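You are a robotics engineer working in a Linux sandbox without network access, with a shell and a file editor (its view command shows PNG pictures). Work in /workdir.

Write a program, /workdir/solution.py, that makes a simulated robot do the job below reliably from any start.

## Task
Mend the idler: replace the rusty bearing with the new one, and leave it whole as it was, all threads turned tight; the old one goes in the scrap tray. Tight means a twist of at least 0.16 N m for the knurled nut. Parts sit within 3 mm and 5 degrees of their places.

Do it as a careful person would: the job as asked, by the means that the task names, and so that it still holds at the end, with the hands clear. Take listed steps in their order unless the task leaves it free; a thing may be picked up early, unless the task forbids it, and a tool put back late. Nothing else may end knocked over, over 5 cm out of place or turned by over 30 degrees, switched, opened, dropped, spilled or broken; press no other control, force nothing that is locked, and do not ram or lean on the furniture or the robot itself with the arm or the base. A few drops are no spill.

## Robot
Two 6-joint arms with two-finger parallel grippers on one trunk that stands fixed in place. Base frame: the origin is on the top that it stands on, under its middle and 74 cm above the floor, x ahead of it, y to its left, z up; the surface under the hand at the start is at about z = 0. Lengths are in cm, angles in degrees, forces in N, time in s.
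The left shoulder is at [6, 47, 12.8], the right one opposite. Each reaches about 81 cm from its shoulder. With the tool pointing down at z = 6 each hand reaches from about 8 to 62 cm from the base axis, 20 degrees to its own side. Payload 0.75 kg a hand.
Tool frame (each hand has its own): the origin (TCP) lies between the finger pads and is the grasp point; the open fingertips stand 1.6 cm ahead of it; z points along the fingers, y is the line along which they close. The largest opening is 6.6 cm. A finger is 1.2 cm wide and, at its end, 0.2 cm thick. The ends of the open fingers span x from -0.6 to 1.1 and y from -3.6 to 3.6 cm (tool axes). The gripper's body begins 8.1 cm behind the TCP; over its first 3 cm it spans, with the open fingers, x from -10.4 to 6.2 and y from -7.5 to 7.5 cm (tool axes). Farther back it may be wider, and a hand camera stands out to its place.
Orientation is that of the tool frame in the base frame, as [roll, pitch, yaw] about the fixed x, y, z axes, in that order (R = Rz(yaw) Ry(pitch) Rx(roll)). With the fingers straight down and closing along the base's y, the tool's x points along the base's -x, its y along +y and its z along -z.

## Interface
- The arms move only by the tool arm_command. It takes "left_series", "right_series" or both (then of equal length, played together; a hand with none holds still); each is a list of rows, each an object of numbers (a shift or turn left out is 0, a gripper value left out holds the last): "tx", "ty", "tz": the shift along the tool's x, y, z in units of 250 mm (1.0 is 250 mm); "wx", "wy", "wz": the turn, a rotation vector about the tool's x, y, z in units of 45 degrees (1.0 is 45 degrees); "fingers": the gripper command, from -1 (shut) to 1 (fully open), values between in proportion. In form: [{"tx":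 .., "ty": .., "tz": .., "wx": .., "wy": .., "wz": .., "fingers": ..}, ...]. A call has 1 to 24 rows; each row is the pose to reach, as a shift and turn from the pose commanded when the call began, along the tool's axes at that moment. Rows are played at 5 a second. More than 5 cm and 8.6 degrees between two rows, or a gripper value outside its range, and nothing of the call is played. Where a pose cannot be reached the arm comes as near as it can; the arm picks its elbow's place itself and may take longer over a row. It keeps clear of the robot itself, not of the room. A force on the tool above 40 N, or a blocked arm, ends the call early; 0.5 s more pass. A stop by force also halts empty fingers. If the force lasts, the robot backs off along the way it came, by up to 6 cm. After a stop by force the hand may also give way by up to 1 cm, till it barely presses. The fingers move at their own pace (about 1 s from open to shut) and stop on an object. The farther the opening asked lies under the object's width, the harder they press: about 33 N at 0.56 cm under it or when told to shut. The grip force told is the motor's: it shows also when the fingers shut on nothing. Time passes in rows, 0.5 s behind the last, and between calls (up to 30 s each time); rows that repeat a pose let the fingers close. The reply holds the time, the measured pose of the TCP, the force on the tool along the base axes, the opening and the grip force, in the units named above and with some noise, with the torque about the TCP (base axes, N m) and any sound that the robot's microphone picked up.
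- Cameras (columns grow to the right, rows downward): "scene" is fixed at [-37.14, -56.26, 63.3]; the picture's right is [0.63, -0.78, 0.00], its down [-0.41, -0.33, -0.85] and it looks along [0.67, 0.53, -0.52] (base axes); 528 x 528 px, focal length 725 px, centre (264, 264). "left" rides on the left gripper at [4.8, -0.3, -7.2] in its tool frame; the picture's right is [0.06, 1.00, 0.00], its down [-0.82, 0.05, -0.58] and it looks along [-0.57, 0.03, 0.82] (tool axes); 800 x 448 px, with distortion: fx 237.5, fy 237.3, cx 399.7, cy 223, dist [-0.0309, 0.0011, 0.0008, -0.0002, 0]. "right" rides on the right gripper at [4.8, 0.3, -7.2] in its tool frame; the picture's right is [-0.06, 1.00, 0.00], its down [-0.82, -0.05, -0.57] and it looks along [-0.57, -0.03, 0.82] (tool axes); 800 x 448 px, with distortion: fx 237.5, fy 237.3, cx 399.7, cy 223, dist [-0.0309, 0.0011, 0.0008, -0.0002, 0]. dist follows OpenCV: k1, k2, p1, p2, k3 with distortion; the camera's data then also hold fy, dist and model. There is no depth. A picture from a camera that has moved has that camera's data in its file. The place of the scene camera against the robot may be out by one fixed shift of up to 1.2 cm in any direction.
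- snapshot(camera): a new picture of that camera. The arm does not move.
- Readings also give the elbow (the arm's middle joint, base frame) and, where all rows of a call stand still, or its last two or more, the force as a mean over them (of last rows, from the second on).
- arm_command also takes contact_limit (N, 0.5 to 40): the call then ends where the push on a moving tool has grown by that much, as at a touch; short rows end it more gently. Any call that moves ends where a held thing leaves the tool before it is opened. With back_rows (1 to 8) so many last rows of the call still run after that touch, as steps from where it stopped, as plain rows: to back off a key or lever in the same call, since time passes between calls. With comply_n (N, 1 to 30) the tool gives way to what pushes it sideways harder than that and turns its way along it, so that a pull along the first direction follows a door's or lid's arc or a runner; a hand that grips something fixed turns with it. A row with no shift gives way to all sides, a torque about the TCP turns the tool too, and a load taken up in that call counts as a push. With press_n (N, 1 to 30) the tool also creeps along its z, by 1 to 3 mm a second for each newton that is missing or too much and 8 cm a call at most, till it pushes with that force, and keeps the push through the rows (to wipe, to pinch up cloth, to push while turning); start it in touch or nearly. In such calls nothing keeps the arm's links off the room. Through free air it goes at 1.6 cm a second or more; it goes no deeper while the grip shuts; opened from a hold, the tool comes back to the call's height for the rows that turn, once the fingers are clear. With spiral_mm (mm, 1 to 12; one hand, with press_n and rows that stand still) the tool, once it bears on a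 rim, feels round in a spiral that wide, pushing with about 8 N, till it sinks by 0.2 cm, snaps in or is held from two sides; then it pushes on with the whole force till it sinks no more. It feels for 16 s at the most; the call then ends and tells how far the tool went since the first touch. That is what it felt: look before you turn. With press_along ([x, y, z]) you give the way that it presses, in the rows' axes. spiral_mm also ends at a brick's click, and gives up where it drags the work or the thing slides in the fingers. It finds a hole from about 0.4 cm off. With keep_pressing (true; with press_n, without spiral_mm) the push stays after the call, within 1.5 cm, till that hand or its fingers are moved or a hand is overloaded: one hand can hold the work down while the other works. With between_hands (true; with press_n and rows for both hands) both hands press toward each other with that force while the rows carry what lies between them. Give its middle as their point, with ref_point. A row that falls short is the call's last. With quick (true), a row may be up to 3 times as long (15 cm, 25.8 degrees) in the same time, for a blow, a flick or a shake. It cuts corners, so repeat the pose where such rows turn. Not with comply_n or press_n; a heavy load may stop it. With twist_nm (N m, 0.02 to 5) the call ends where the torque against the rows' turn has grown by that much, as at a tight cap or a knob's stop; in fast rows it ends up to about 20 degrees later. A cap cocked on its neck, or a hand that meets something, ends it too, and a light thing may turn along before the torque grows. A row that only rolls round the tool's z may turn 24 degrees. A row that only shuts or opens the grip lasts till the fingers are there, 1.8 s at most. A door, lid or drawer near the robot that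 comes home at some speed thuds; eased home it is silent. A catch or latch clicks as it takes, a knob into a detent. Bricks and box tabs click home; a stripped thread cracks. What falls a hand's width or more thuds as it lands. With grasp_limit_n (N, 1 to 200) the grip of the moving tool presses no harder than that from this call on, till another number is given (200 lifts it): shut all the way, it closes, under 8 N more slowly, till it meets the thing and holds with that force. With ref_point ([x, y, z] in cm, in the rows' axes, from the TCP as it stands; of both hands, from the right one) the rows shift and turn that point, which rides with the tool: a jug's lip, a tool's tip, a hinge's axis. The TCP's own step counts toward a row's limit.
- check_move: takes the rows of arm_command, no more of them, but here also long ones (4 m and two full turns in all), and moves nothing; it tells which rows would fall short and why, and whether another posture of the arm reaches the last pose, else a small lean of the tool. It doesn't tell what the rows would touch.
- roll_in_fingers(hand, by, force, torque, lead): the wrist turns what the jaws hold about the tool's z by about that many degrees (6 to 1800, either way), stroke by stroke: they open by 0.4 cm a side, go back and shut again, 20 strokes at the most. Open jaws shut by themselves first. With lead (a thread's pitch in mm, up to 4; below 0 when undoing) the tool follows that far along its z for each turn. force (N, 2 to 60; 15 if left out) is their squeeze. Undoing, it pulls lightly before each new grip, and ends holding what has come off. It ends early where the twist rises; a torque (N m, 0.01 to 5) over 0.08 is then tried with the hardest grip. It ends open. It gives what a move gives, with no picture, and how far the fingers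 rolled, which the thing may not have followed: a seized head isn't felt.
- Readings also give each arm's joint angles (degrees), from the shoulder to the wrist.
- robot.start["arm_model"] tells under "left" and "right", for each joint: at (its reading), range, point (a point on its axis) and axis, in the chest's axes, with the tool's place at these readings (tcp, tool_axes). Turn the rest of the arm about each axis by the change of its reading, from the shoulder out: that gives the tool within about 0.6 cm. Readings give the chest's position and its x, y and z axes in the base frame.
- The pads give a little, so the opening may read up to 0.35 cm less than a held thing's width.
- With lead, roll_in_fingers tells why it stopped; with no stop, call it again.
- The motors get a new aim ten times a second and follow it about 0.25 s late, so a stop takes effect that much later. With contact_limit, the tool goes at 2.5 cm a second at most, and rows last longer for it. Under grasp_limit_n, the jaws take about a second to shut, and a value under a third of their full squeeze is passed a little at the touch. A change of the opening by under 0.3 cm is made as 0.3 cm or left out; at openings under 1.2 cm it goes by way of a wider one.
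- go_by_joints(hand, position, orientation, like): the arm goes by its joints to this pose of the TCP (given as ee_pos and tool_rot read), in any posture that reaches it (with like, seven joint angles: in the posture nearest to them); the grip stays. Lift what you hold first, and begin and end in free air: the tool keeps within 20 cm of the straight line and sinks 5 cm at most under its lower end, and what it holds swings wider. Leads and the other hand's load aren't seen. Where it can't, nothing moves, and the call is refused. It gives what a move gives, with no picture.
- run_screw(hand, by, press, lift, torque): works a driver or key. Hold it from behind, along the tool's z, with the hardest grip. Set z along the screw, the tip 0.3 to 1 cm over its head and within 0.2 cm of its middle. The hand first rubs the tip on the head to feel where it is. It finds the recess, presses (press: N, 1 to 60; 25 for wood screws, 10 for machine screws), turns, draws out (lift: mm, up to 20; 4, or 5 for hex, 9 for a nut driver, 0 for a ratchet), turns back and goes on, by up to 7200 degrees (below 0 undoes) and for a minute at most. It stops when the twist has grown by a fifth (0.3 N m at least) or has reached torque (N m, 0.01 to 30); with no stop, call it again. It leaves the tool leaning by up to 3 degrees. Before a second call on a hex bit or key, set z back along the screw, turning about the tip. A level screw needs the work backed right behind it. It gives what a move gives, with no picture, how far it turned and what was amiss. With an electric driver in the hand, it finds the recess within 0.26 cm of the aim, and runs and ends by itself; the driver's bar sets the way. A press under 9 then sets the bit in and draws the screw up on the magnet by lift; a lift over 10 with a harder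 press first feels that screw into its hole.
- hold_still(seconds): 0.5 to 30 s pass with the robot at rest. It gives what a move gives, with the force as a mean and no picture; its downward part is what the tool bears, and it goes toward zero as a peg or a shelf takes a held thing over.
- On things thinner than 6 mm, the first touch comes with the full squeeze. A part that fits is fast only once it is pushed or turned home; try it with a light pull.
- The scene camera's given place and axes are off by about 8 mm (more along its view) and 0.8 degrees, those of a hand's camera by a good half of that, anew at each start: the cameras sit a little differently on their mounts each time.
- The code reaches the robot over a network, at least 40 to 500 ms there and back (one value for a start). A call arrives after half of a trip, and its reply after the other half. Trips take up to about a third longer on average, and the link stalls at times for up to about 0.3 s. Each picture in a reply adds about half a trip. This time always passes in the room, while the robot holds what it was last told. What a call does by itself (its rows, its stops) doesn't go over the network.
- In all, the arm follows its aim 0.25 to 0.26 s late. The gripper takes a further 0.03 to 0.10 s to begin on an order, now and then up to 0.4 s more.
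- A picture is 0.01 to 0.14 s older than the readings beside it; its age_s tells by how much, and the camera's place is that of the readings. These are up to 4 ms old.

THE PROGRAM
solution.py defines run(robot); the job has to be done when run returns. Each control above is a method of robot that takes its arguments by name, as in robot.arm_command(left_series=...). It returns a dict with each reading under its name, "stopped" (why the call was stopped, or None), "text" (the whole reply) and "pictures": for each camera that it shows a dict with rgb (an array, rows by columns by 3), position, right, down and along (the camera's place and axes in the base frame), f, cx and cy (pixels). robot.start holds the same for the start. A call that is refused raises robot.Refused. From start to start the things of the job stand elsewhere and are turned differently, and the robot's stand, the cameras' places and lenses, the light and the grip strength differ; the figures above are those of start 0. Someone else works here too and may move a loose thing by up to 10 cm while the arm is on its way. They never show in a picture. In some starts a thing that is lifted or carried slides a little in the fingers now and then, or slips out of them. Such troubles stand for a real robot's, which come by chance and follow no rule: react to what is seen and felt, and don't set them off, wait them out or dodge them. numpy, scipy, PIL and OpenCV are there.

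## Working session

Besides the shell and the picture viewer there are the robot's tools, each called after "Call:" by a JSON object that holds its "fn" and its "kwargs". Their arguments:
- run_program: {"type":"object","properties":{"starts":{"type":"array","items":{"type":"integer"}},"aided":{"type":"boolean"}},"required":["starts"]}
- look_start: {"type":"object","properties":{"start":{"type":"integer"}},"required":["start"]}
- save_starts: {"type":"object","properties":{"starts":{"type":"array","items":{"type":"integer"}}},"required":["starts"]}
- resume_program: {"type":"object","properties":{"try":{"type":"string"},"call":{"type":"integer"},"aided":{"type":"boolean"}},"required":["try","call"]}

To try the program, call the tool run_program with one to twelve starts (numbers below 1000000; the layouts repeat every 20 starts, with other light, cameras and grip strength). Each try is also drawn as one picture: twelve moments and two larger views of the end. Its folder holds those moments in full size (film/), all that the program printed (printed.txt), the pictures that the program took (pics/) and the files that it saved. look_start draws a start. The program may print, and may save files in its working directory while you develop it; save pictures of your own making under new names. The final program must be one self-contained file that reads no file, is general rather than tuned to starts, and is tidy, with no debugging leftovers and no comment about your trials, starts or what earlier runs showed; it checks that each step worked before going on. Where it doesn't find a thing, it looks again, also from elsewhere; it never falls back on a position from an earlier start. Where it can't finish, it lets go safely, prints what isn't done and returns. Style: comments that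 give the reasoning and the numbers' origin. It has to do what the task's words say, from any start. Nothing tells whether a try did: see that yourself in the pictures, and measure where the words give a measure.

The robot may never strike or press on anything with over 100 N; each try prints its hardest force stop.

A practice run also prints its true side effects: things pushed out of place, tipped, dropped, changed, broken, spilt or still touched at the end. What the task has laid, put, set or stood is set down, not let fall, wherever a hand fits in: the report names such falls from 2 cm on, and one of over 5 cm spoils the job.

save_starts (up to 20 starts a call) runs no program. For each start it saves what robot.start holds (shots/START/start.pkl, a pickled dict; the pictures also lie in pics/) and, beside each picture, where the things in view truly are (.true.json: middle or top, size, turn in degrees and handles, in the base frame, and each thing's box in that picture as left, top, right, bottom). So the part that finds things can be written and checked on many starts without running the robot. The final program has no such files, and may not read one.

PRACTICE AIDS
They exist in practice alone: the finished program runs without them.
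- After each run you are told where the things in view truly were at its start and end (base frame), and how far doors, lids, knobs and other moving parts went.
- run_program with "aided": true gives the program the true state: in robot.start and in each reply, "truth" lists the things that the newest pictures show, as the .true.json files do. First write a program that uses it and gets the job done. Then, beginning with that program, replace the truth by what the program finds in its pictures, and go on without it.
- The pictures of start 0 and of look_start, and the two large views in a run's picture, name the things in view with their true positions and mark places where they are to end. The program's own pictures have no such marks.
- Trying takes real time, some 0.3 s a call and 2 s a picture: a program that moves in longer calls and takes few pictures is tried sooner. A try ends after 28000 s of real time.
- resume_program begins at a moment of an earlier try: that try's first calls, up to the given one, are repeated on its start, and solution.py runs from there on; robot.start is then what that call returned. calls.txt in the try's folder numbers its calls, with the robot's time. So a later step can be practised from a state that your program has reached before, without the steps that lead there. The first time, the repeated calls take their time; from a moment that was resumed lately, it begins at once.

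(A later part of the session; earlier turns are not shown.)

View /workdir/tmp/s0.png

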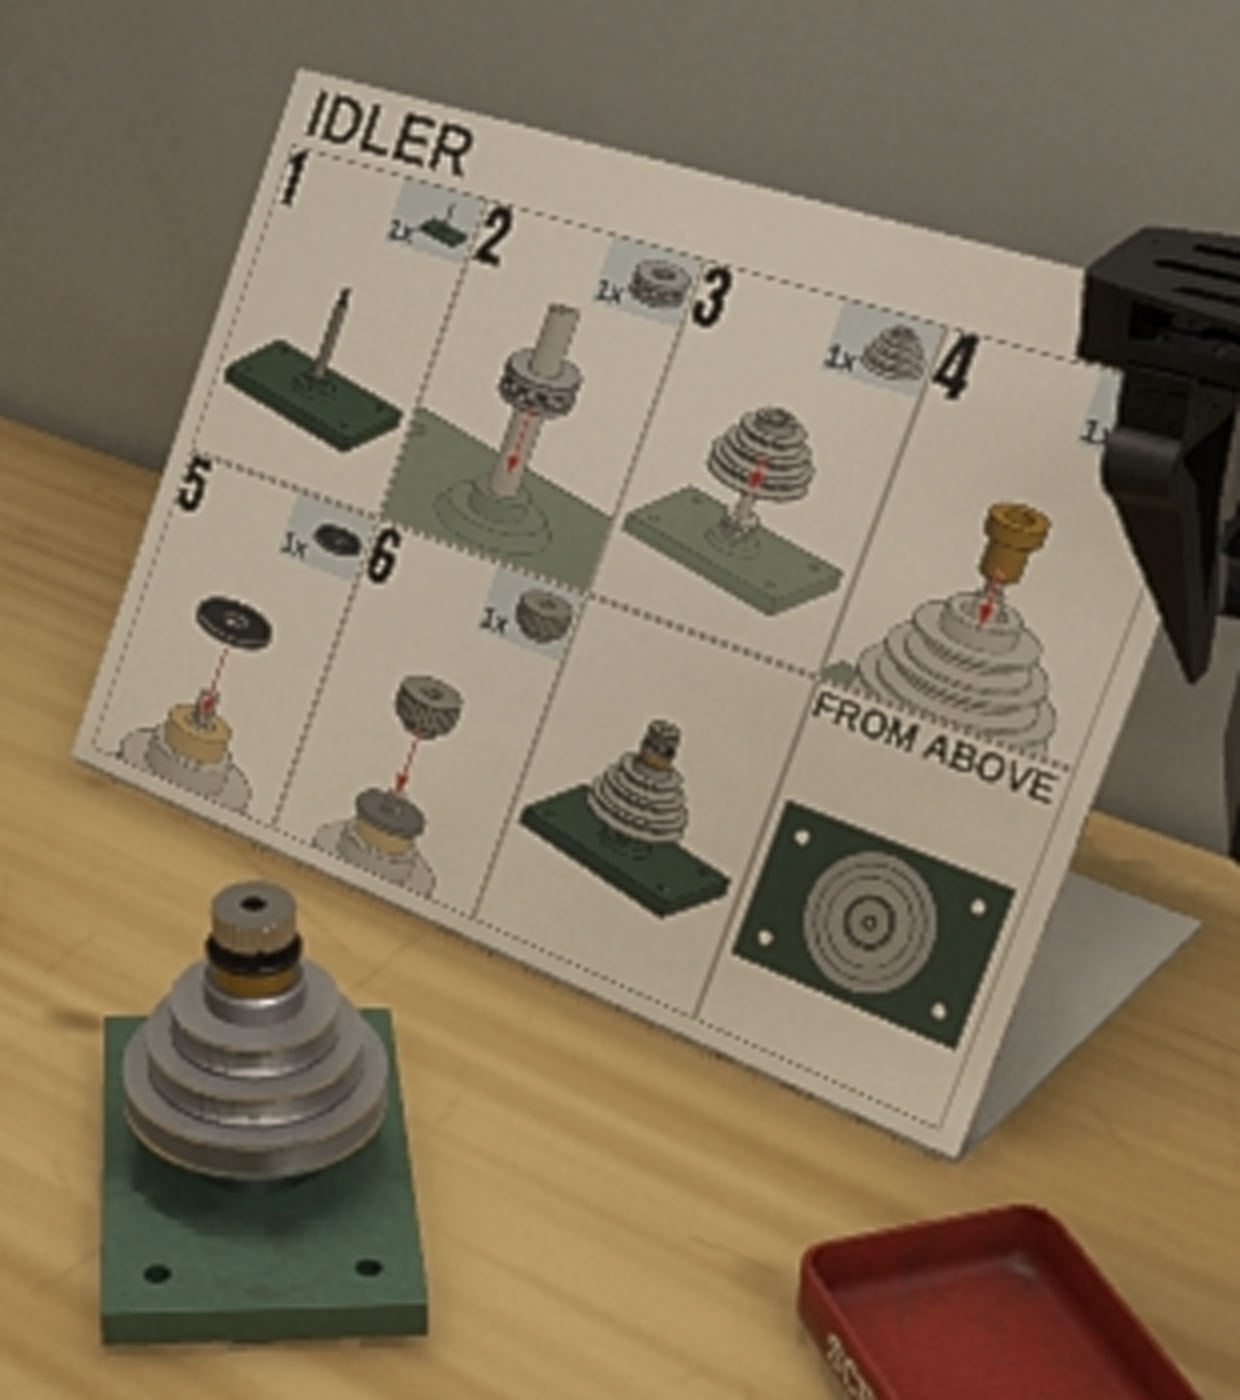

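View /workdir/tmp/scenes0.png

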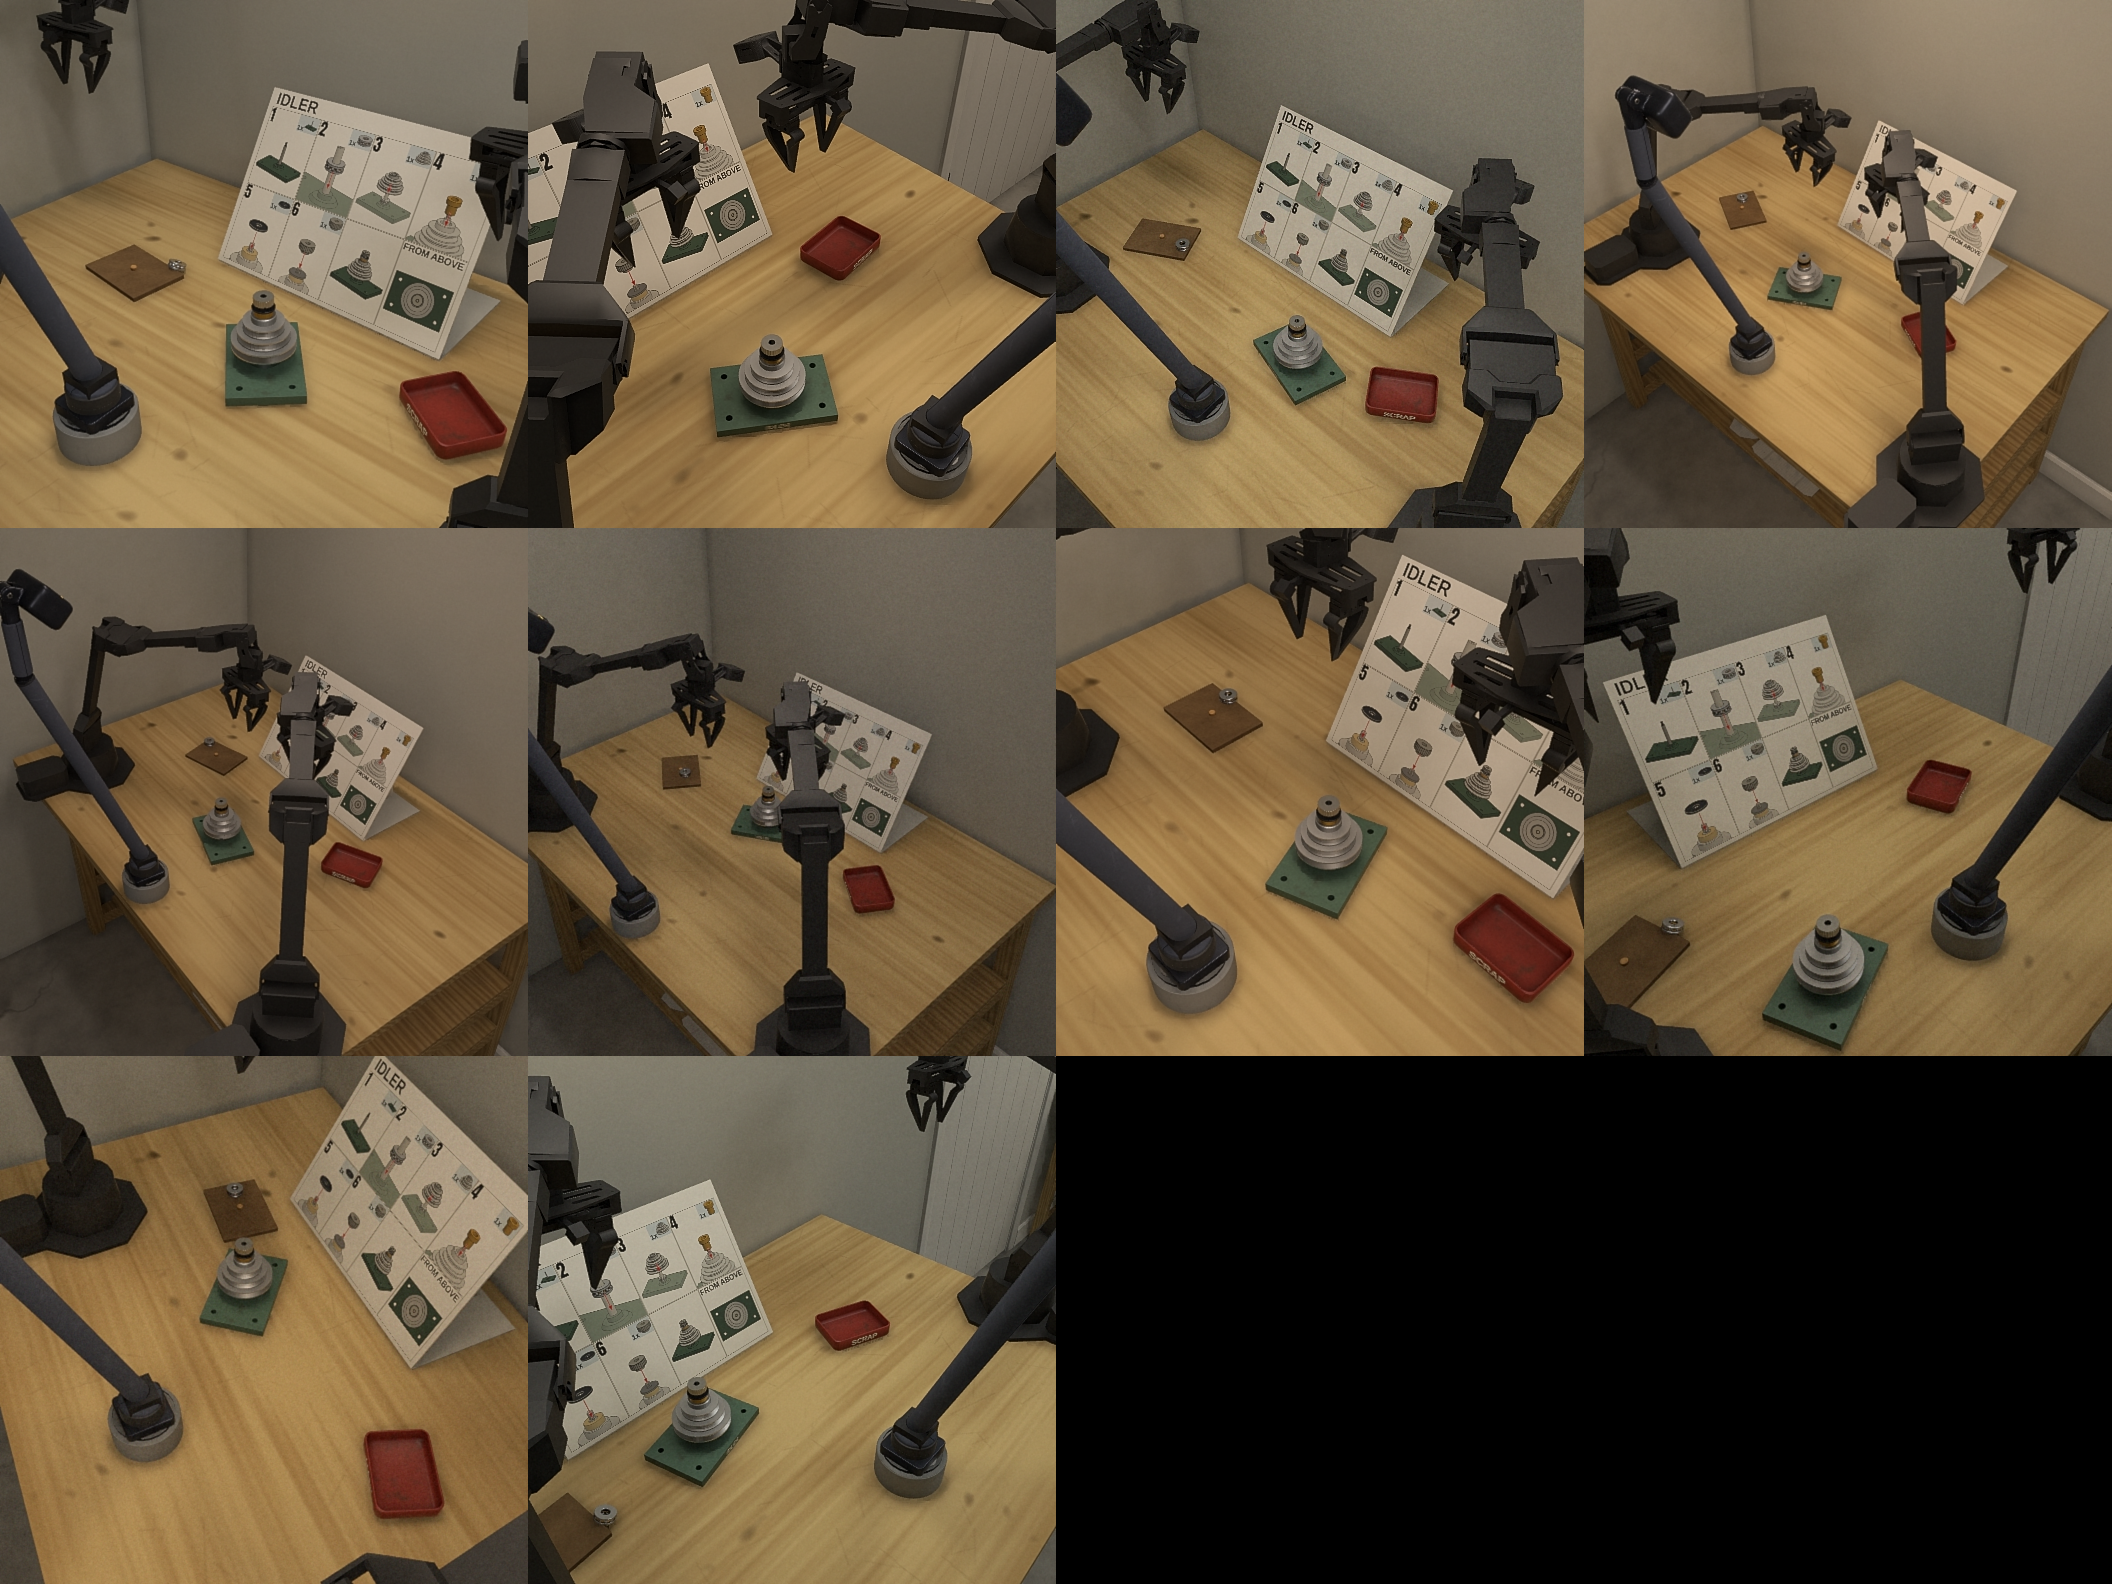

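View /workdir/tmp/scenes1.png

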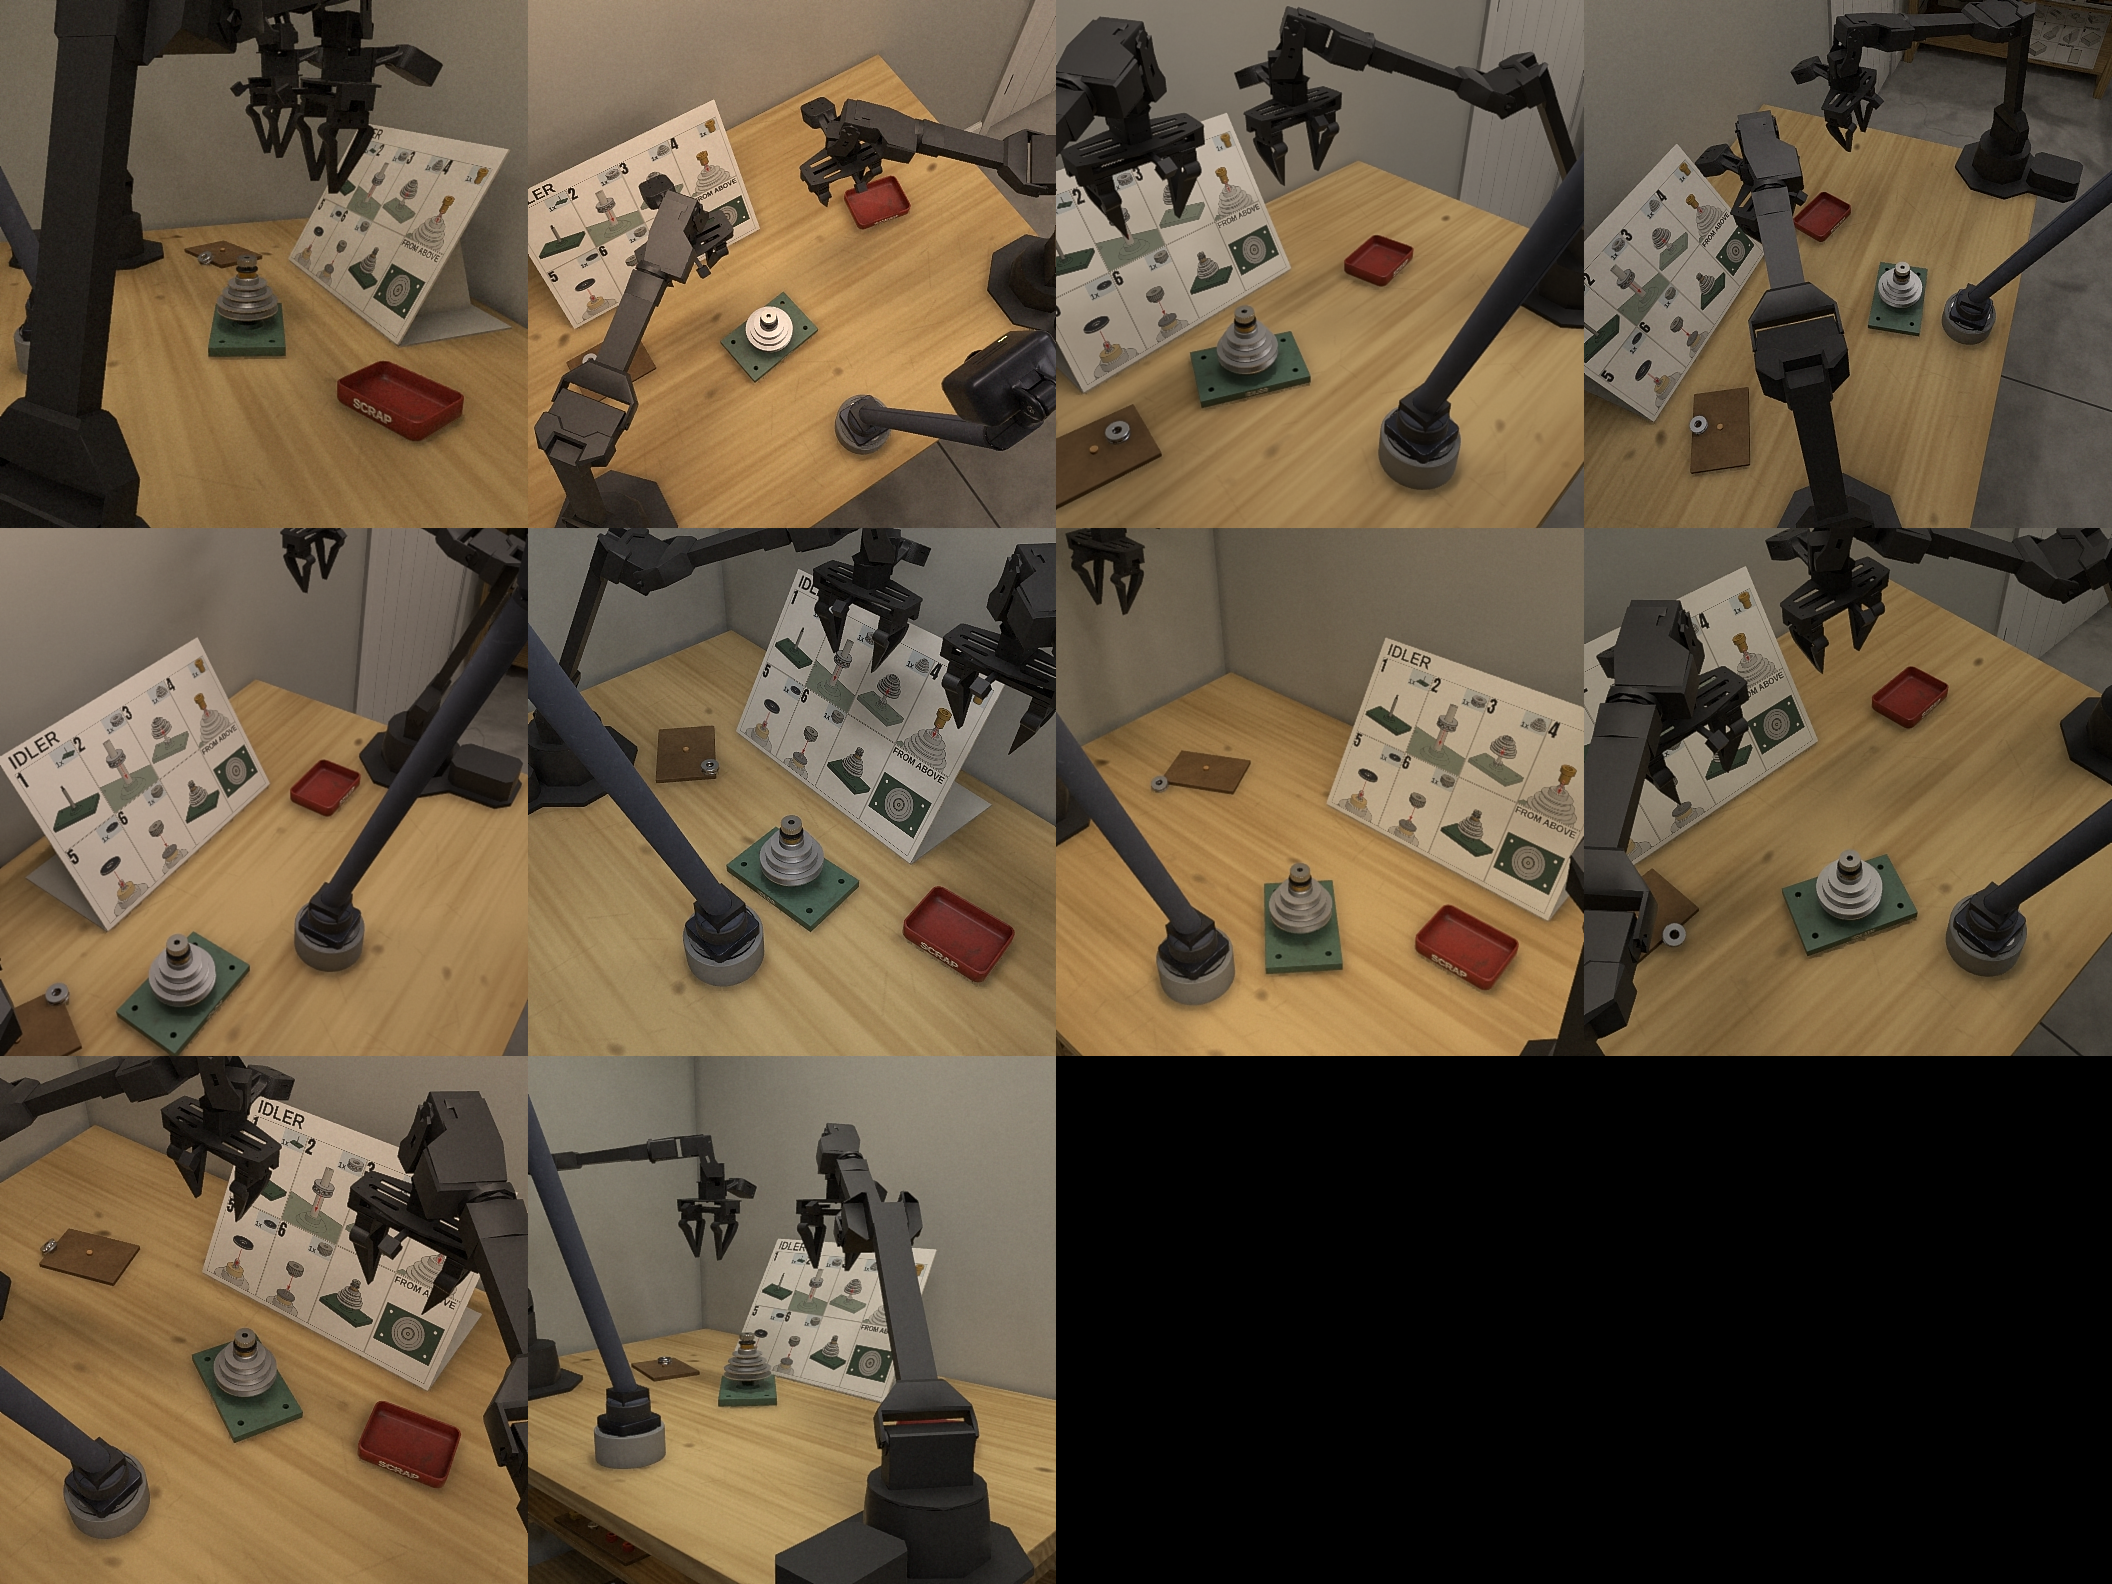

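```bash
cd /workdir; python3 -c "
import json,pickle
for i in range(20):
    d=pickle.load(open(f'shots/{i}/start.pkl','rb'))
    print('---',i,d['left_ee_pos'],d['right_ee_pos'],d['chest position'],d['pictures']['scene']['position'],d['pictures']['scene']['f'], d['arm_model']['left']['point'][0])
    seen={}
    for c in ['scene','left','right']:
        for t in json.load(open(f'shots/{i}/pics/000_{c}.true.json'))['things']:
            seen.setdefault(t['name'],t)
    for n,t in seen.items():
        if n=='scrap': continue
        print('   ',n,t.get('centre'),t['size'],t['yaw'],t.get('tilt'),t.get('foot_top_z'))
"
```

```text
--- 0 [39.62, 46.95, 25.62] [32.5, -36.37, 26.12] [-0.01, 0.01, 12.82] [-37.14 -56.26  63.3 ] 725.3 [6.0, 47.0, -4.8]
    idler bracket [22.5, -7.5, 5.5] [16.0, 10.4, 10.9] -139.0 0 [0.0, 10.9]
    new bearing [33.2, 19.4, 1.1] [3.0, 2.9, 1.1] -25.0 28 [-0.2, 2.5]
    step pulley [22.5, -7.5, 6.4] [8.8, 8.4, 5.0] -139.0 0 [3.9, 8.9]
    flanged bush [22.5, -7.5, 8.4] [2.6, 2.5, 2.6] -139.0 0 [7.1, 9.7]
    end washer [22.5, -7.5, 9.9] [3.2, 3.0, 0.3] -139.0 0 [9.8, 10.1]
    knurled nut [22.5, -7.5, 10.9] [2.7, 2.6, 1.5] -139.0 0 [10.1, 11.6]
    scrap tray [28.3, -32.2, 1.3] [12.0, 9.0, 2.6] -126.0 0 [0.0, 2.6]
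    spares board [28.1, 24.3, 0.8] [14.0, 10.0, 1.5] -98.0 0 [0.0, 1.5]
    pulley leaflet [48.4, -5.3, 13.3] [42.0, 19.3, 26.5] -92.0 0 [0.0, 26.5]
--- 1 [33.67, 11.15, 25.9] [32.33, -14.55, 25.95] [-0.01, 0.0, 12.79] [-15.77  48.73  78.43] 685.4 [6.0, 47.0, -4.8]
    idler bracket [21.3, 5.1, 5.5] [16.0, 10.4, 10.9] -130.0 0 [0.0, 10.9]
    new bearing [40.4, 29.0, 1.5] [3.0, 2.9, 1.1] -142.0 0 [0.9, 2.0]
    step pulley [21.3, 5.1, 6.4] [8.8, 8.4, 5.0] -130.0 0 [3.9, 8.9]
    flanged bush [21.3, 5.1, 8.4] [2.6, 2.5, 2.6] -130.0 0 [7.1, 9.7]
    end washer [21.3, 5.1, 9.9] [3.2, 3.0, 0.3] -130.0 0 [9.8, 10.1]
    knurled nut [21.3, 5.1, 10.9] [2.7, 2.6, 1.5] -130.0 0 [10.1, 11.6]
    scrap tray [32.1, -24.5, 1.3] [12.0, 9.0, 2.6] -89.0 0 [0.0, 2.6]
    pulley leaflet [55.7, -0.7, 13.3] [42.0, 19.3, 26.5] -97.0 0 [0.0, 26.5]
    spares board [42.7, 35.7, 0.8] [14.0, 10.0, 1.5] -86.0 0 [0.0, 1.5]
--- 2 [39.57, 46.98, 25.68] [32.73, -31.21, 26.09] [-0.0, 0.0, 12.82] [-43.53 -60.52 105.56] 725.3 [6.0, 47.0, -4.8]
    idler bracket [19.1, -6.1, 5.5] [16.0, 10.4, 10.9] -112.0 0 [0.0, 10.9]
    new bearing [27.9, 32.7, 1.5] [3.0, 2.9, 1.1] 116.0 0 [0.9, 2.0]
    step pulley [19.1, -6.1, 6.4] [8.8, 8.4, 5.0] -112.0 0 [3.9, 8.9]
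    end washer [19.1, -6.1, 9.9] [3.2, 3.0, 0.3] -112.0 0 [9.8, 10.1]
    knurled nut [19.1, -6.1, 10.9] [2.7, 2.6, 1.5] -112.0 0 [10.1, 11.6]
    scrap tray [23.8, -25.4, 1.3] [12.0, 9.0, 2.6] -63.0 0 [0.0, 2.6]
    spares board [27.3, 38.4, 0.8] [14.0, 10.0, 1.5] -67.0 0 [0.0, 1.5]
    pulley leaflet [45.4, 4.1, 13.3] [42.0, 19.3, 26.5] -94.0 0 [0.0, 26.5]
--- 3 [31.4, 16.46, 25.96] [34.5, -8.28, 25.85] [-0.0, -0.0, 12.78] [-58.3  -86.52 126.18] 725.3 [6.0, 47.0, -4.8]
    idler bracket [22.4, 7.9, 5.5] [16.0, 10.4, 10.9] -56.0 0 [0.0, 10.9]
    new bearing [32.6, 45.9, 1.5] [3.0, 2.9, 1.1] -29.0 0 [0.9, 2.0]
    step pulley [22.4, 7.9, 6.4] [8.8, 8.4, 5.0] -56.0 0 [3.9, 8.9]
    end washer [22.4, 7.9, 9.9] [3.2, 3.0, 0.3] -56.0 0 [9.8, 10.1]
    knurled nut [22.4, 7.9, 10.9] [2.7, 2.6, 1.5] -56.0 0 [10.1, 11.6]
    pulley leaflet [55.3, -0.3, 13.3] [42.0, 19.3, 26.5] -87.0 0 [0.0, 26.5]
    scrap tray [33.0, -22.7, 1.3] [12.0, 9.0, 2.6] -112.0 0 [0.0, 2.6]
    spares board [30.2, 42.8, 0.8] [14.0, 10.0, 1.5] -114.0 0 [0.0, 1.5]
--- 4 [33.05, 12.72, 25.93] [34.14, -9.37, 25.88] [-0.0, 0.01, 12.8] [ -39.2  -108.81  116.8 ] 725.3 [6.0, 47.0, -4.8]
    idler bracket [22.0, 5.2, 5.5] [16.0, 10.4, 10.9] -102.0 0 [0.0, 10.9]
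    new bearing [37.7, 40.6, 1.5] [3.0, 2.9, 1.1] 142.0 0 [0.9, 2.0]
    step pulley [22.0, 5.2, 6.4] [8.8, 8.4, 5.0] -102.0 0 [3.9, 8.9]
    end washer [22.0, 5.2, 9.9] [3.2, 3.0, 0.3] -102.0 0 [9.8, 10.1]
    knurled nut [22.0, 5.2, 10.9] [2.7, 2.6, 1.5] -102.0 0 [10.1, 11.6]
    scrap tray [41.9, -18.9, 1.3] [12.0, 9.0, 2.6] -61.0 0 [0.0, 2.6]
    pulley leaflet [57.7, 8.7, 13.3] [42.0, 19.3, 26.5] -86.0 0 [0.0, 26.5]
    spares board [36.6, 34.6, 0.8] [14.0, 10.0, 1.5] -70.0 0 [0.0, 1.5]
--- 5 [27.16, 10.43, 30.22] [32.61, -13.92, 28.14] [0.0, 0.0, 12.81] [-48.48 -99.07 112.77] 725.3 [6.0, 47.0, -4.8]
    idler bracket [41.0, 4.7, 5.5] [16.0, 10.4, 10.9] -57.0 0 [0.0, 10.9]
    new bearing [38.3, 35.3, 1.5] [3.0, 2.9, 1.1] -165.0 0 [0.9, 2.0]
    step pulley [41.0, 4.7, 6.4] [8.8, 8.4, 5.0] -57.0 0 [3.9, 8.9]
    flanged bush [41.0, 4.7, 8.4] [2.6, 2.5, 2.6] -57.0 0 [7.1, 9.7]
    end washer [41.0, 4.7, 9.9] [3.2, 3.0, 0.3] -57.0 0 [9.8, 10.1]
    knurled nut [41.0, 4.7, 10.9] [2.7, 2.6, 1.5] -57.0 0 [10.1, 11.6]
    scrap tray [42.2, -27.1, 1.3] [12.0, 9.0, 2.6] -122.0 0 [0.0, 2.6]
    pulley leaflet [62.3, 1.2, 13.3] [42.0, 19.3, 26.5] -87.0 0 [0.0, 26.5]
    spares board [38.6, 37.6, 0.8] [14.0, 10.0, 1.5] -123.0 0 [0.0, 1.5]
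--- 6 [32.76, 13.61, 25.96] [31.21, -16.74, 25.94] [0.0, -0.02, 12.79] [-19.33 -43.13  77.65] 725.3 [6.0, 47.0, -4.8]
    idler bracket [23.3, 1.7, 5.5] [16.0, 10.4, 10.9] -159.0 0 [0.0, 10.9]
    new bearing [34.4, 37.9, 1.5] [3.0, 2.9, 1.1] -13.0 0 [0.9, 2.0]
    step pulley [23.3, 1.7, 6.4] [8.8, 8.4, 5.0] -159.0 0 [3.9, 8.9]
    flanged bush [23.3, 1.7, 8.4] [2.6, 2.5, 2.6] -159.0 0 [7.1, 9.7]
    end washer [23.3, 1.7, 9.9] [3.2, 3.0, 0.3] -159.0 0 [9.8, 10.1]
    knurled nut [23.3, 1.7, 10.9] [2.7, 2.6, 1.5] -159.0 0 [10.1, 11.6]
    scrap tray [29.8, -23.5, 1.3] [12.0, 9.0, 2.6] -92.0 0 [0.0, 2.6]
    pulley leaflet [49.3, -1.4, 13.3] [42.0, 19.3, 26.5] -89.0 0 [0.0, 26.5]
    spares board [30.0, 36.5, 0.8] [14.0, 10.0, 1.5] -91.0 0 [0.0, 1.5]
--- 7 [29.01, 30.24, 34.91] [30.05, -47.0, 32.55] [0.01, 0.01, 12.8] [-33.41  52.77  68.18] 617.1 [6.0, 47.0, -4.8]
    idler bracket [5.5, 20.3, 5.5] [16.0, 10.4, 10.9] -63.0 0 [0.0, 10.9]
    new bearing [26.2, 31.4, 1.1] [3.0, 2.9, 1.1] 180.0 26 [-0.2, 2.4]
    step pulley [5.5, 20.3, 6.4] [8.8, 8.4, 5.0] -63.0 0 [3.9, 8.9]
    flanged bush [5.5, 20.3, 8.4] [2.6, 2.5, 2.6] -63.0 0 [7.1, 9.7]
    end washer [5.5, 20.3, 9.9] [3.2, 3.0, 0.3] -63.0 0 [9.8, 10.1]
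    knurled nut [5.5, 20.3, 10.9] [2.7, 2.6, 1.5] -63.0 0 [10.1, 11.6]
    spares board [24.5, 39.2, 0.8] [14.0, 10.0, 1.5] -69.0 0 [0.0, 1.5]
    pulley leaflet [46.7, 4.0, 13.3] [42.0, 19.3, 26.5] -88.0 0 [0.0, 26.5]
    scrap tray [25.5, -21.4, 1.3] [12.0, 9.0, 2.6] -65.0 0 [0.0, 2.6]
--- 8 [28.44, 30.76, 35.37] [30.02, -46.97, 32.62] [0.01, -0.0, 12.79] [ -8.93 -52.87  90.14] 725.3 [6.0, 47.0, -4.8]
    idler bracket [23.5, 17.2, 5.5] [16.0, 10.4, 10.9] -132.0 0 [0.0, 10.9]
    new bearing [32.3, 39.9, 1.5] [3.0, 2.9, 1.1] 58.0 0 [0.9, 2.0]
    step pulley [23.5, 17.2, 6.4] [8.8, 8.4, 5.0] -132.0 0 [3.9, 8.9]
    flanged bush [23.5, 17.2, 8.4] [2.6, 2.5, 2.6] -132.0 0 [7.1, 9.7]
    end washer [23.5, 17.2, 9.9] [3.2, 3.0, 0.3] -132.0 0 [9.8, 10.1]
    knurled nut [23.5, 17.2, 10.9] [2.7, 2.6, 1.5] -132.0 0 [10.1, 11.6]
    spares board [31.3, 35.6, 0.8] [14.0, 10.0, 1.5] -99.0 0 [0.0, 1.5]
    pulley leaflet [49.6, 12.8, 13.3] [42.0, 19.3, 26.5] -92.0 0 [0.0, 26.5]
    scrap tray [28.0, -22.1, 1.3] [12.0, 9.0, 2.6] -114.0 0 [0.0, 2.6]
--- 9 [30.97, 28.25, 33.56] [30.04, -47.0, 32.57] [0.01, 0.01, 12.82] [-23.2   51.57  71.19] 582.8 [6.0, 47.0, -4.8]
    idler bracket [27.1, 15.8, 5.5] [16.0, 10.4, 10.9] -76.0 0 [0.0, 10.9]
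    new bearing [26.1, 34.3, 1.1] [3.0, 2.9, 1.1] 41.0 24 [-0.3, 2.4]
    step pulley [27.1, 15.8, 6.4] [8.8, 8.4, 5.0] -76.0 0 [3.9, 8.9]
    flanged bush [27.1, 15.8, 8.4] [2.6, 2.5, 2.6] -76.0 0 [7.1, 9.7]
    end washer [27.1, 15.8, 9.9] [3.2, 3.0, 0.3] -76.0 0 [9.8, 10.1]
    knurled nut [27.1, 15.8, 10.9] [2.7, 2.6, 1.5] -76.0 0 [10.1, 11.6]
    pulley leaflet [47.0, 11.0, 13.3] [42.0, 19.3, 26.5] -93.0 0 [0.0, 26.5]
    spares board [28.0, 42.4, 0.8] [14.0, 10.0, 1.5] -87.0 0 [0.0, 1.5]
    scrap tray [25.8, -20.1, 1.3] [12.0, 9.0, 2.6] -112.0 0 [0.0, 2.6]
--- 10 [32.82, 13.36, 25.91] [32.86, -13.29, 25.96] [0.02, 0.01, 12.8] [ 12.11 -79.15  38.16] 621.2 [6.0, 47.0, -4.8]
    idler bracket [26.4, 3.2, 5.5] [16.0, 10.4, 10.9] -101.0 0 [0.0, 10.9]
    new bearing [24.0, 37.5, 1.2] [3.0, 2.9, 1.1] 123.0 29 [-0.1, 2.4]
    step pulley [26.4, 3.2, 6.4] [8.8, 8.4, 5.0] -101.0 0 [3.9, 8.9]
    flanged bush [26.4, 3.2, 8.4] [2.6, 2.5, 2.6] -101.0 0 [7.1, 9.7]
    end washer [26.4, 3.2, 9.9] [3.2, 3.0, 0.3] -101.0 0 [9.8, 10.1]
    knurled nut [26.4, 3.2, 10.9] [2.7, 2.6, 1.5] -101.0 0 [10.1, 11.6]
    pulley leaflet [52.5, 16.0, 13.3] [42.0, 19.3, 26.5] -83.0 0 [0.0, 26.5]
    scrap tray [39.4, -20.9, 1.3] [12.0, 9.0, 2.6] -62.0 0 [0.0, 2.6]
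    spares board [28.1, 42.1, 0.8] [14.0, 10.0, 1.5] -64.0 0 [0.0, 1.5]
--- 11 [31.9, 15.51, 26.04] [32.55, -13.96, 25.9] [-0.01, -0.01, 12.78] [-18.41  28.1  133.44] 725.3 [6.0, 47.0, -4.8]
    idler bracket [23.7, 5.9, 5.5] [16.0, 10.4, 10.9] -80.0 0 [0.0, 10.9]
    new bearing [36.2, 37.6, 1.5] [3.0, 2.9, 1.1] 79.0 0 [0.9, 2.0]
    step pulley [23.7, 5.9, 6.4] [8.8, 8.4, 5.0] -80.0 0 [3.9, 8.9]
    flanged bush [23.7, 5.9, 8.4] [2.6, 2.5, 2.6] -80.0 0 [7.1, 9.7]
    end washer [23.7, 5.9, 9.9] [3.2, 3.0, 0.3] -80.0 0 [9.8, 10.1]
    knurled nut [23.7, 5.9, 10.9] [2.7, 2.6, 1.5] -80.0 0 [10.1, 11.6]
    pulley leaflet [54.4, 17.0, 13.3] [42.0, 19.3, 26.5] -89.0 0 [0.0, 26.5]
    scrap tray [37.9, -28.4, 1.3] [12.0, 9.0, 2.6] -99.0 0 [0.0, 2.6]
    spares board [33.9, 34.7, 0.8] [14.0, 10.0, 1.5] -88.0 0 [0.0, 1.5]
--- 12 [30.16, 18.71, 29.39] [34.4, -8.53, 25.85] [0.01, 0.0, 12.81] [-30.25  42.04  65.11] 597.1 [6.0, 47.0, -4.8]
    idler bracket [26.5, 7.8, 5.5] [16.0, 10.4, 10.9] -112.0 0 [0.0, 10.9]
    new bearing [27.2, 28.1, 1.5] [3.0, 2.9, 1.1] -140.0 0 [0.9, 2.0]
    step pulley [26.5, 7.8, 6.4] [8.8, 8.4, 5.0] -112.0 0 [3.9, 8.9]
    flanged bush [26.5, 7.8, 8.4] [2.6, 2.5, 2.6] -112.0 0 [7.1, 9.7]
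    end washer [26.5, 7.8, 9.9] [3.2, 3.0, 0.3] -112.0 0 [9.8, 10.1]
    knurled nut [26.5, 7.8, 10.9] [2.7, 2.6, 1.5] -112.0 0 [10.1, 11.6]
    pulley leaflet [50.0, 8.9, 13.3] [42.0, 19.3, 26.5] -83.0 0 [0.0, 26.5]
    scrap tray [33.7, -26.7, 1.3] [12.0, 9.0, 2.6] -75.0 0 [0.0, 2.6]
    spares board [26.8, 31.6, 0.8] [14.0, 10.0, 1.5] -95.0 0 [0.0, 1.5]
--- 13 [33.61, 11.41, 25.87] [32.2, -14.82, 25.95] [0.01, -0.02, 12.8] [-1.24 56.66 89.73] 498.0 [6.0, 47.0, -4.8]
    idler bracket [14.5, 0.5, 5.5] [16.0, 10.4, 10.9] -76.0 0 [0.0, 10.9]
    new bearing [36.7, 40.4, 1.5] [3.0, 2.9, 1.1] 136.0 0 [0.9, 2.0]
    step pulley [14.5, 0.5, 6.4] [8.8, 8.4, 5.0] -76.0 0 [3.9, 8.9]
    end washer [14.5, 0.5, 9.9] [3.2, 3.0, 0.3] -76.0 0 [9.8, 10.1]
    knurled nut [14.5, 0.5, 10.9] [2.7, 2.6, 1.5] -76.0 0 [10.1, 11.6]
    scrap tray [39.0, -12.8, 1.3] [12.0, 9.0, 2.6] -101.0 0 [0.0, 2.6]
    pulley leaflet [55.2, 22.5, 13.3] [42.0, 19.3, 26.5] -88.0 0 [0.0, 26.5]
    spares board [33.2, 39.0, 0.8] [14.0, 10.0, 1.5] -57.0 0 [0.0, 1.5]
--- 14 [33.14, 35.12, 26.07] [30.05, -47.01, 32.53] [-0.01, -0.01, 12.83] [-25.7   54.35  80.09] 658.4 [6.0, 47.0, -4.8]
    idler bracket [12.7, 17.8, 5.5] [16.0, 10.4, 10.9] -93.0 0 [0.0, 10.9]
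    new bearing [26.8, 27.8, 1.5] [3.0, 2.9, 1.1] 9.0 0 [0.9, 2.0]
    step pulley [12.7, 17.8, 6.4] [8.8, 8.4, 5.0] -93.0 0 [3.9, 8.9]
    flanged bush [12.7, 17.8, 8.4] [2.6, 2.5, 2.6] -93.0 0 [7.1, 9.7]
    end washer [12.7, 17.8, 9.9] [3.2, 3.0, 0.3] -93.0 0 [9.8, 10.1]
    knurled nut [12.7, 17.8, 10.9] [2.7, 2.6, 1.5] -93.0 0 [10.1, 11.6]
    spares board [26.6, 35.3, 0.8] [14.0, 10.0, 1.5] -117.0 0 [0.0, 1.5]
    scrap tray [16.7, -29.8, 1.3] [12.0, 9.0, 2.6] -92.0 0 [0.0, 2.6]
--- 15 [34.26, 9.27, 25.88] [32.48, -14.1, 25.99] [0.01, -0.0, 12.8] [-28.36 -41.76  73.19] 662.0 [6.0, 47.0, -4.8]
    idler bracket [14.6, 2.6, 5.5] [16.0, 10.4, 10.9] -87.0 0 [0.0, 10.9]
    new bearing [21.3, 28.9, 1.5] [3.0, 2.9, 1.1] -85.0 0 [0.9, 2.0]
    step pulley [14.6, 2.6, 6.4] [8.8, 8.4, 5.0] -87.0 0 [3.9, 8.9]
    flanged bush [14.6, 2.6, 8.4] [2.6, 2.5, 2.6] -87.0 0 [7.1, 9.7]
    end washer [14.6, 2.6, 9.9] [3.2, 3.0, 0.3] -87.0 0 [9.8, 10.1]
    knurled nut [14.6, 2.6, 10.9] [2.7, 2.6, 1.5] -87.0 0 [10.1, 11.6]
    pulley leaflet [39.7, 12.6, 13.3] [42.0, 19.3, 26.5] -94.0 0 [0.0, 26.5]
    scrap tray [22.7, -19.7, 1.3] [12.0, 9.0, 2.6] -85.0 0 [0.0, 2.6]
    spares board [21.5, 35.7, 0.8] [14.0, 10.0, 1.5] -128.0 0 [0.0, 1.5]
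--- 16 [29.96, 47.02, 31.22] [35.92, -46.3, 31.55] [0.01, -0.01, 12.8] [-38.36 -51.6   79.59] 725.3 [6.0, 47.0, -4.8]
    idler bracket [15.0, -5.7, 5.5] [16.0, 10.4, 10.9] -137.0 0 [0.0, 10.9]
    new bearing [25.0, 35.5, 1.0] [3.0, 2.9, 1.1] -164.0 20 [-0.1, 2.1]
    step pulley [15.0, -5.7, 6.4] [8.8, 8.4, 5.0] -137.0 0 [3.9, 8.9]
    flanged bush [15.0, -5.7, 8.4] [2.6, 2.5, 2.6] -137.0 0 [7.1, 9.7]
    end washer [15.0, -5.7, 9.9] [3.2, 3.0, 0.3] -137.0 0 [9.8, 10.1]
    knurled nut [15.0, -5.7, 10.9] [2.7, 2.6, 1.5] -137.0 0 [10.1, 11.6]
    spares board [33.4, 32.3, 0.8] [14.0, 10.0, 1.5] -66.0 0 [0.0, 1.5]
    scrap tray [25.7, -26.3, 1.3] [12.0, 9.0, 2.6] -91.0 0 [0.0, 2.6]
    pulley leaflet [48.4, -12.4, 13.3] [42.0, 19.3, 26.5] -92.0 0 [0.0, 26.5]
--- 17 [29.53, 19.67, 26.05] [34.67, -7.51, 25.85] [0.01, -0.0, 12.79] [-18.9   45.2   84.24] 700.3 [6.0, 47.0, -4.8]
    idler bracket [16.6, 8.7, 5.5] [16.0, 10.4, 10.9] -113.0 0 [0.0, 10.9]
    new bearing [29.5, 28.7, 1.1] [3.0, 2.9, 1.1] 31.0 26 [-0.2, 2.5]
    step pulley [16.6, 8.7, 6.4] [8.8, 8.4, 5.0] -113.0 0 [3.9, 8.9]
    flanged bush [16.6, 8.7, 8.4] [2.6, 2.5, 2.6] -113.0 0 [7.1, 9.7]
    end washer [16.6, 8.7, 9.9] [3.2, 3.0, 0.3] -113.0 0 [9.8, 10.1]
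    knurled nut [16.6, 8.7, 10.9] [2.7, 2.6, 1.5] -113.0 0 [10.1, 11.6]
    spares board [35.2, 31.1, 0.8] [14.0, 10.0, 1.5] -86.0 0 [0.0, 1.5]
    pulley leaflet [52.5, 10.6, 13.3] [42.0, 19.3, 26.5] -91.0 0 [0.0, 26.5]
    scrap tray [38.2, -28.5, 1.3] [12.0, 9.0, 2.6] -85.0 0 [0.0, 2.6]
--- 18 [28.37, 6.16, 28.17] [29.73, -19.4, 28.59] [-0.01, 0.0, 12.81] [-22.05 -42.42  79.55] 691.7 [6.0, 47.0, -4.8]
    idler bracket [24.7, -1.2, 5.5] [16.0, 10.4, 10.9] -115.0 0 [0.0, 10.9]
    new bearing [25.1, 44.0, 1.3] [3.0, 2.9, 1.1] 8.0 39 [-0.2, 2.9]
    step pulley [24.7, -1.2, 6.4] [8.8, 8.4, 5.0] -115.0 0 [3.9, 8.9]
    flanged bush [24.7, -1.2, 8.4] [2.6, 2.5, 2.6] -115.0 0 [7.1, 9.7]
    end washer [24.7, -1.2, 9.9] [3.2, 3.0, 0.3] -115.0 0 [9.8, 10.1]
    knurled nut [24.7, -1.2, 10.9] [2.7, 2.6, 1.5] -115.0 0 [10.1, 11.6]
    scrap tray [31.1, -24.5, 1.3] [12.0, 9.0, 2.6] -75.0 0 [0.0, 2.6]
    pulley leaflet [49.3, 0.0, 13.3] [42.0, 19.3, 26.5] -86.0 0 [0.0, 26.5]
    spares board [28.6, 37.5, 0.8] [14.0, 10.0, 1.5] -69.0 0 [0.0, 1.5]
--- 19 [34.23, 24.08, 26.09] [34.96, -6.23, 25.82] [0.01, 0.0, 12.8] [-53.59 -88.73  39.66] 725.3 [6.0, 47.0, -4.8]
    idler bracket [32.6, 11.2, 5.5] [16.0, 10.4, 10.9] -132.0 0 [0.0, 10.9]
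    new bearing [33.8, 39.5, 1.5] [3.0, 2.9, 1.1] -139.0 0 [0.9, 2.0]
    step pulley [32.6, 11.2, 6.4] [8.8, 8.4, 5.0] -132.0 0 [3.9, 8.9]
    flanged bush [32.6, 11.2, 8.4] [2.6, 2.5, 2.6] -132.0 0 [7.1, 9.7]
    end washer [32.6, 11.2, 9.9] [3.2, 3.0, 0.3] -132.0 0 [9.8, 10.1]
    knurled nut [32.6, 11.2, 10.9] [2.7, 2.6, 1.5] -132.0 0 [10.1, 11.6]
    spares board [31.9, 36.9, 0.8] [14.0, 10.0, 1.5] -104.0 0 [0.0, 1.5]
    pulley leaflet [54.4, 9.7, 13.3] [42.0, 19.3, 26.5] -90.0 0 [0.0, 26.5]
    scrap tray [34.6, -28.9, 1.3] [12.0, 9.0, 2.6] -61.0 0 [0.0, 2.6]
```

```bash
cd /workdir; cat > solution.py <<'EOF'
import numpy as np, time, os, pickle, sys
from scipy.spatial.transform import Rotation as Rot
def pose(r,h):
    return np.array(r[h+'_ee_pos'],float), Rot.from_euler('xyz',r[h+'_tool_rot'],degrees=True).as_matrix()
def down(yaw,tilt=0):
    # camera side (tool +x) points along azimuth yaw
    return Rot.from_euler('z',yaw,degrees=True).as_matrix()@np.diag([1.,-1,-1])@Rot.from_euler('y',tilt,degrees=True).as_matrix()
class A:
    def __init__(s,robot): s.robot=robot; s.r=robot.start; s.log=[]
    def go(s,h,p,R,step=2.5,fingers=None,**kw):
        p0,R0=pose(s.r,h)
        d=R0.T@(np.array(p)-p0); w=Rot.from_matrix(R0.T@R).as_rotvec(degrees=True)
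        n=int(max(1,np.ceil(np.linalg.norm(d)/step),np.ceil(np.linalg.norm(w)/7)))
        n=min(n,22)
        rows=[dict(tx=d[0]*k/n/25,ty=d[1]*k/n/25,tz=d[2]*k/n/25,wx=w[0]*k/n/45,wy=w[1]*k/n/45,wz=w[2]*k/n/45) for k in range(1,n+1)]
        rows+= [dict(rows[-1])]*2
        if fingers is not None:
            for r in rows: r['fingers']=fingers
        t=time.time()
        s.r=s.robot.arm_command(**{h+'_series':rows},**kw)
        p1,R1=pose(s.r,h)
        print('go',np.round(p,2),'err',np.round(p1-p,2),np.round(Rot.from_matrix(R1@R.T).as_rotvec(degrees=True),2),'t',s.r['t'],'wall',round(time.time()-t,2),list(s.r['pictures']),s.r['stopped'],s.r[h+'_force'])
        return s.r
    def snap(s,c):
        t=time.time()
        r=s.robot.snapshot(camera=c); s.log.append(r)
        print('snap wall',time.time()-t)
        return r
def run(robot):
    print(os.getcwd(), os.listdir('.'), [m for m in dir(robot) if not m.startswith('_')])
    a=A(robot)
    T={t['name']:t for t in robot.start['truth']} if isinstance(robot.start['truth'],list) else print(robot.start['truth'])
    c=np.array(T['knurled nut']['centre'])
    h='right'
    p,R=pose(a.r,h)
    r=a.go(h,[c[0],c[1],26],down(200))
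    print(r['text']); print({k:v for k,v in r.items() if k not in('pictures','text')})
    r=a.go(h,[c[0],c[1],26],down(220))
    r=a.snap(h); print(r['text']); print(list(r))
    for z in (20,17,14.5):
        a.go(h,[c[0],c[1],z],down(220)); a.go(h,[c[0],c[1],z],down(220)); a.snap(h)
    a.go(h,[c[0],c[1],20],down(220))
    # side views
    for tilt in (-20,-40):
        R=down(220,tilt); pp=np.array([c[0],c[1],9.])-R[:,2]*9
        a.go(h,pp,R); a.go(h,pp,R); a.snap(h)
    a.snap('scene')
    pickle.dump(a.log,open('log.pkl','wb'))
EOF
```

```text
(no output)
```

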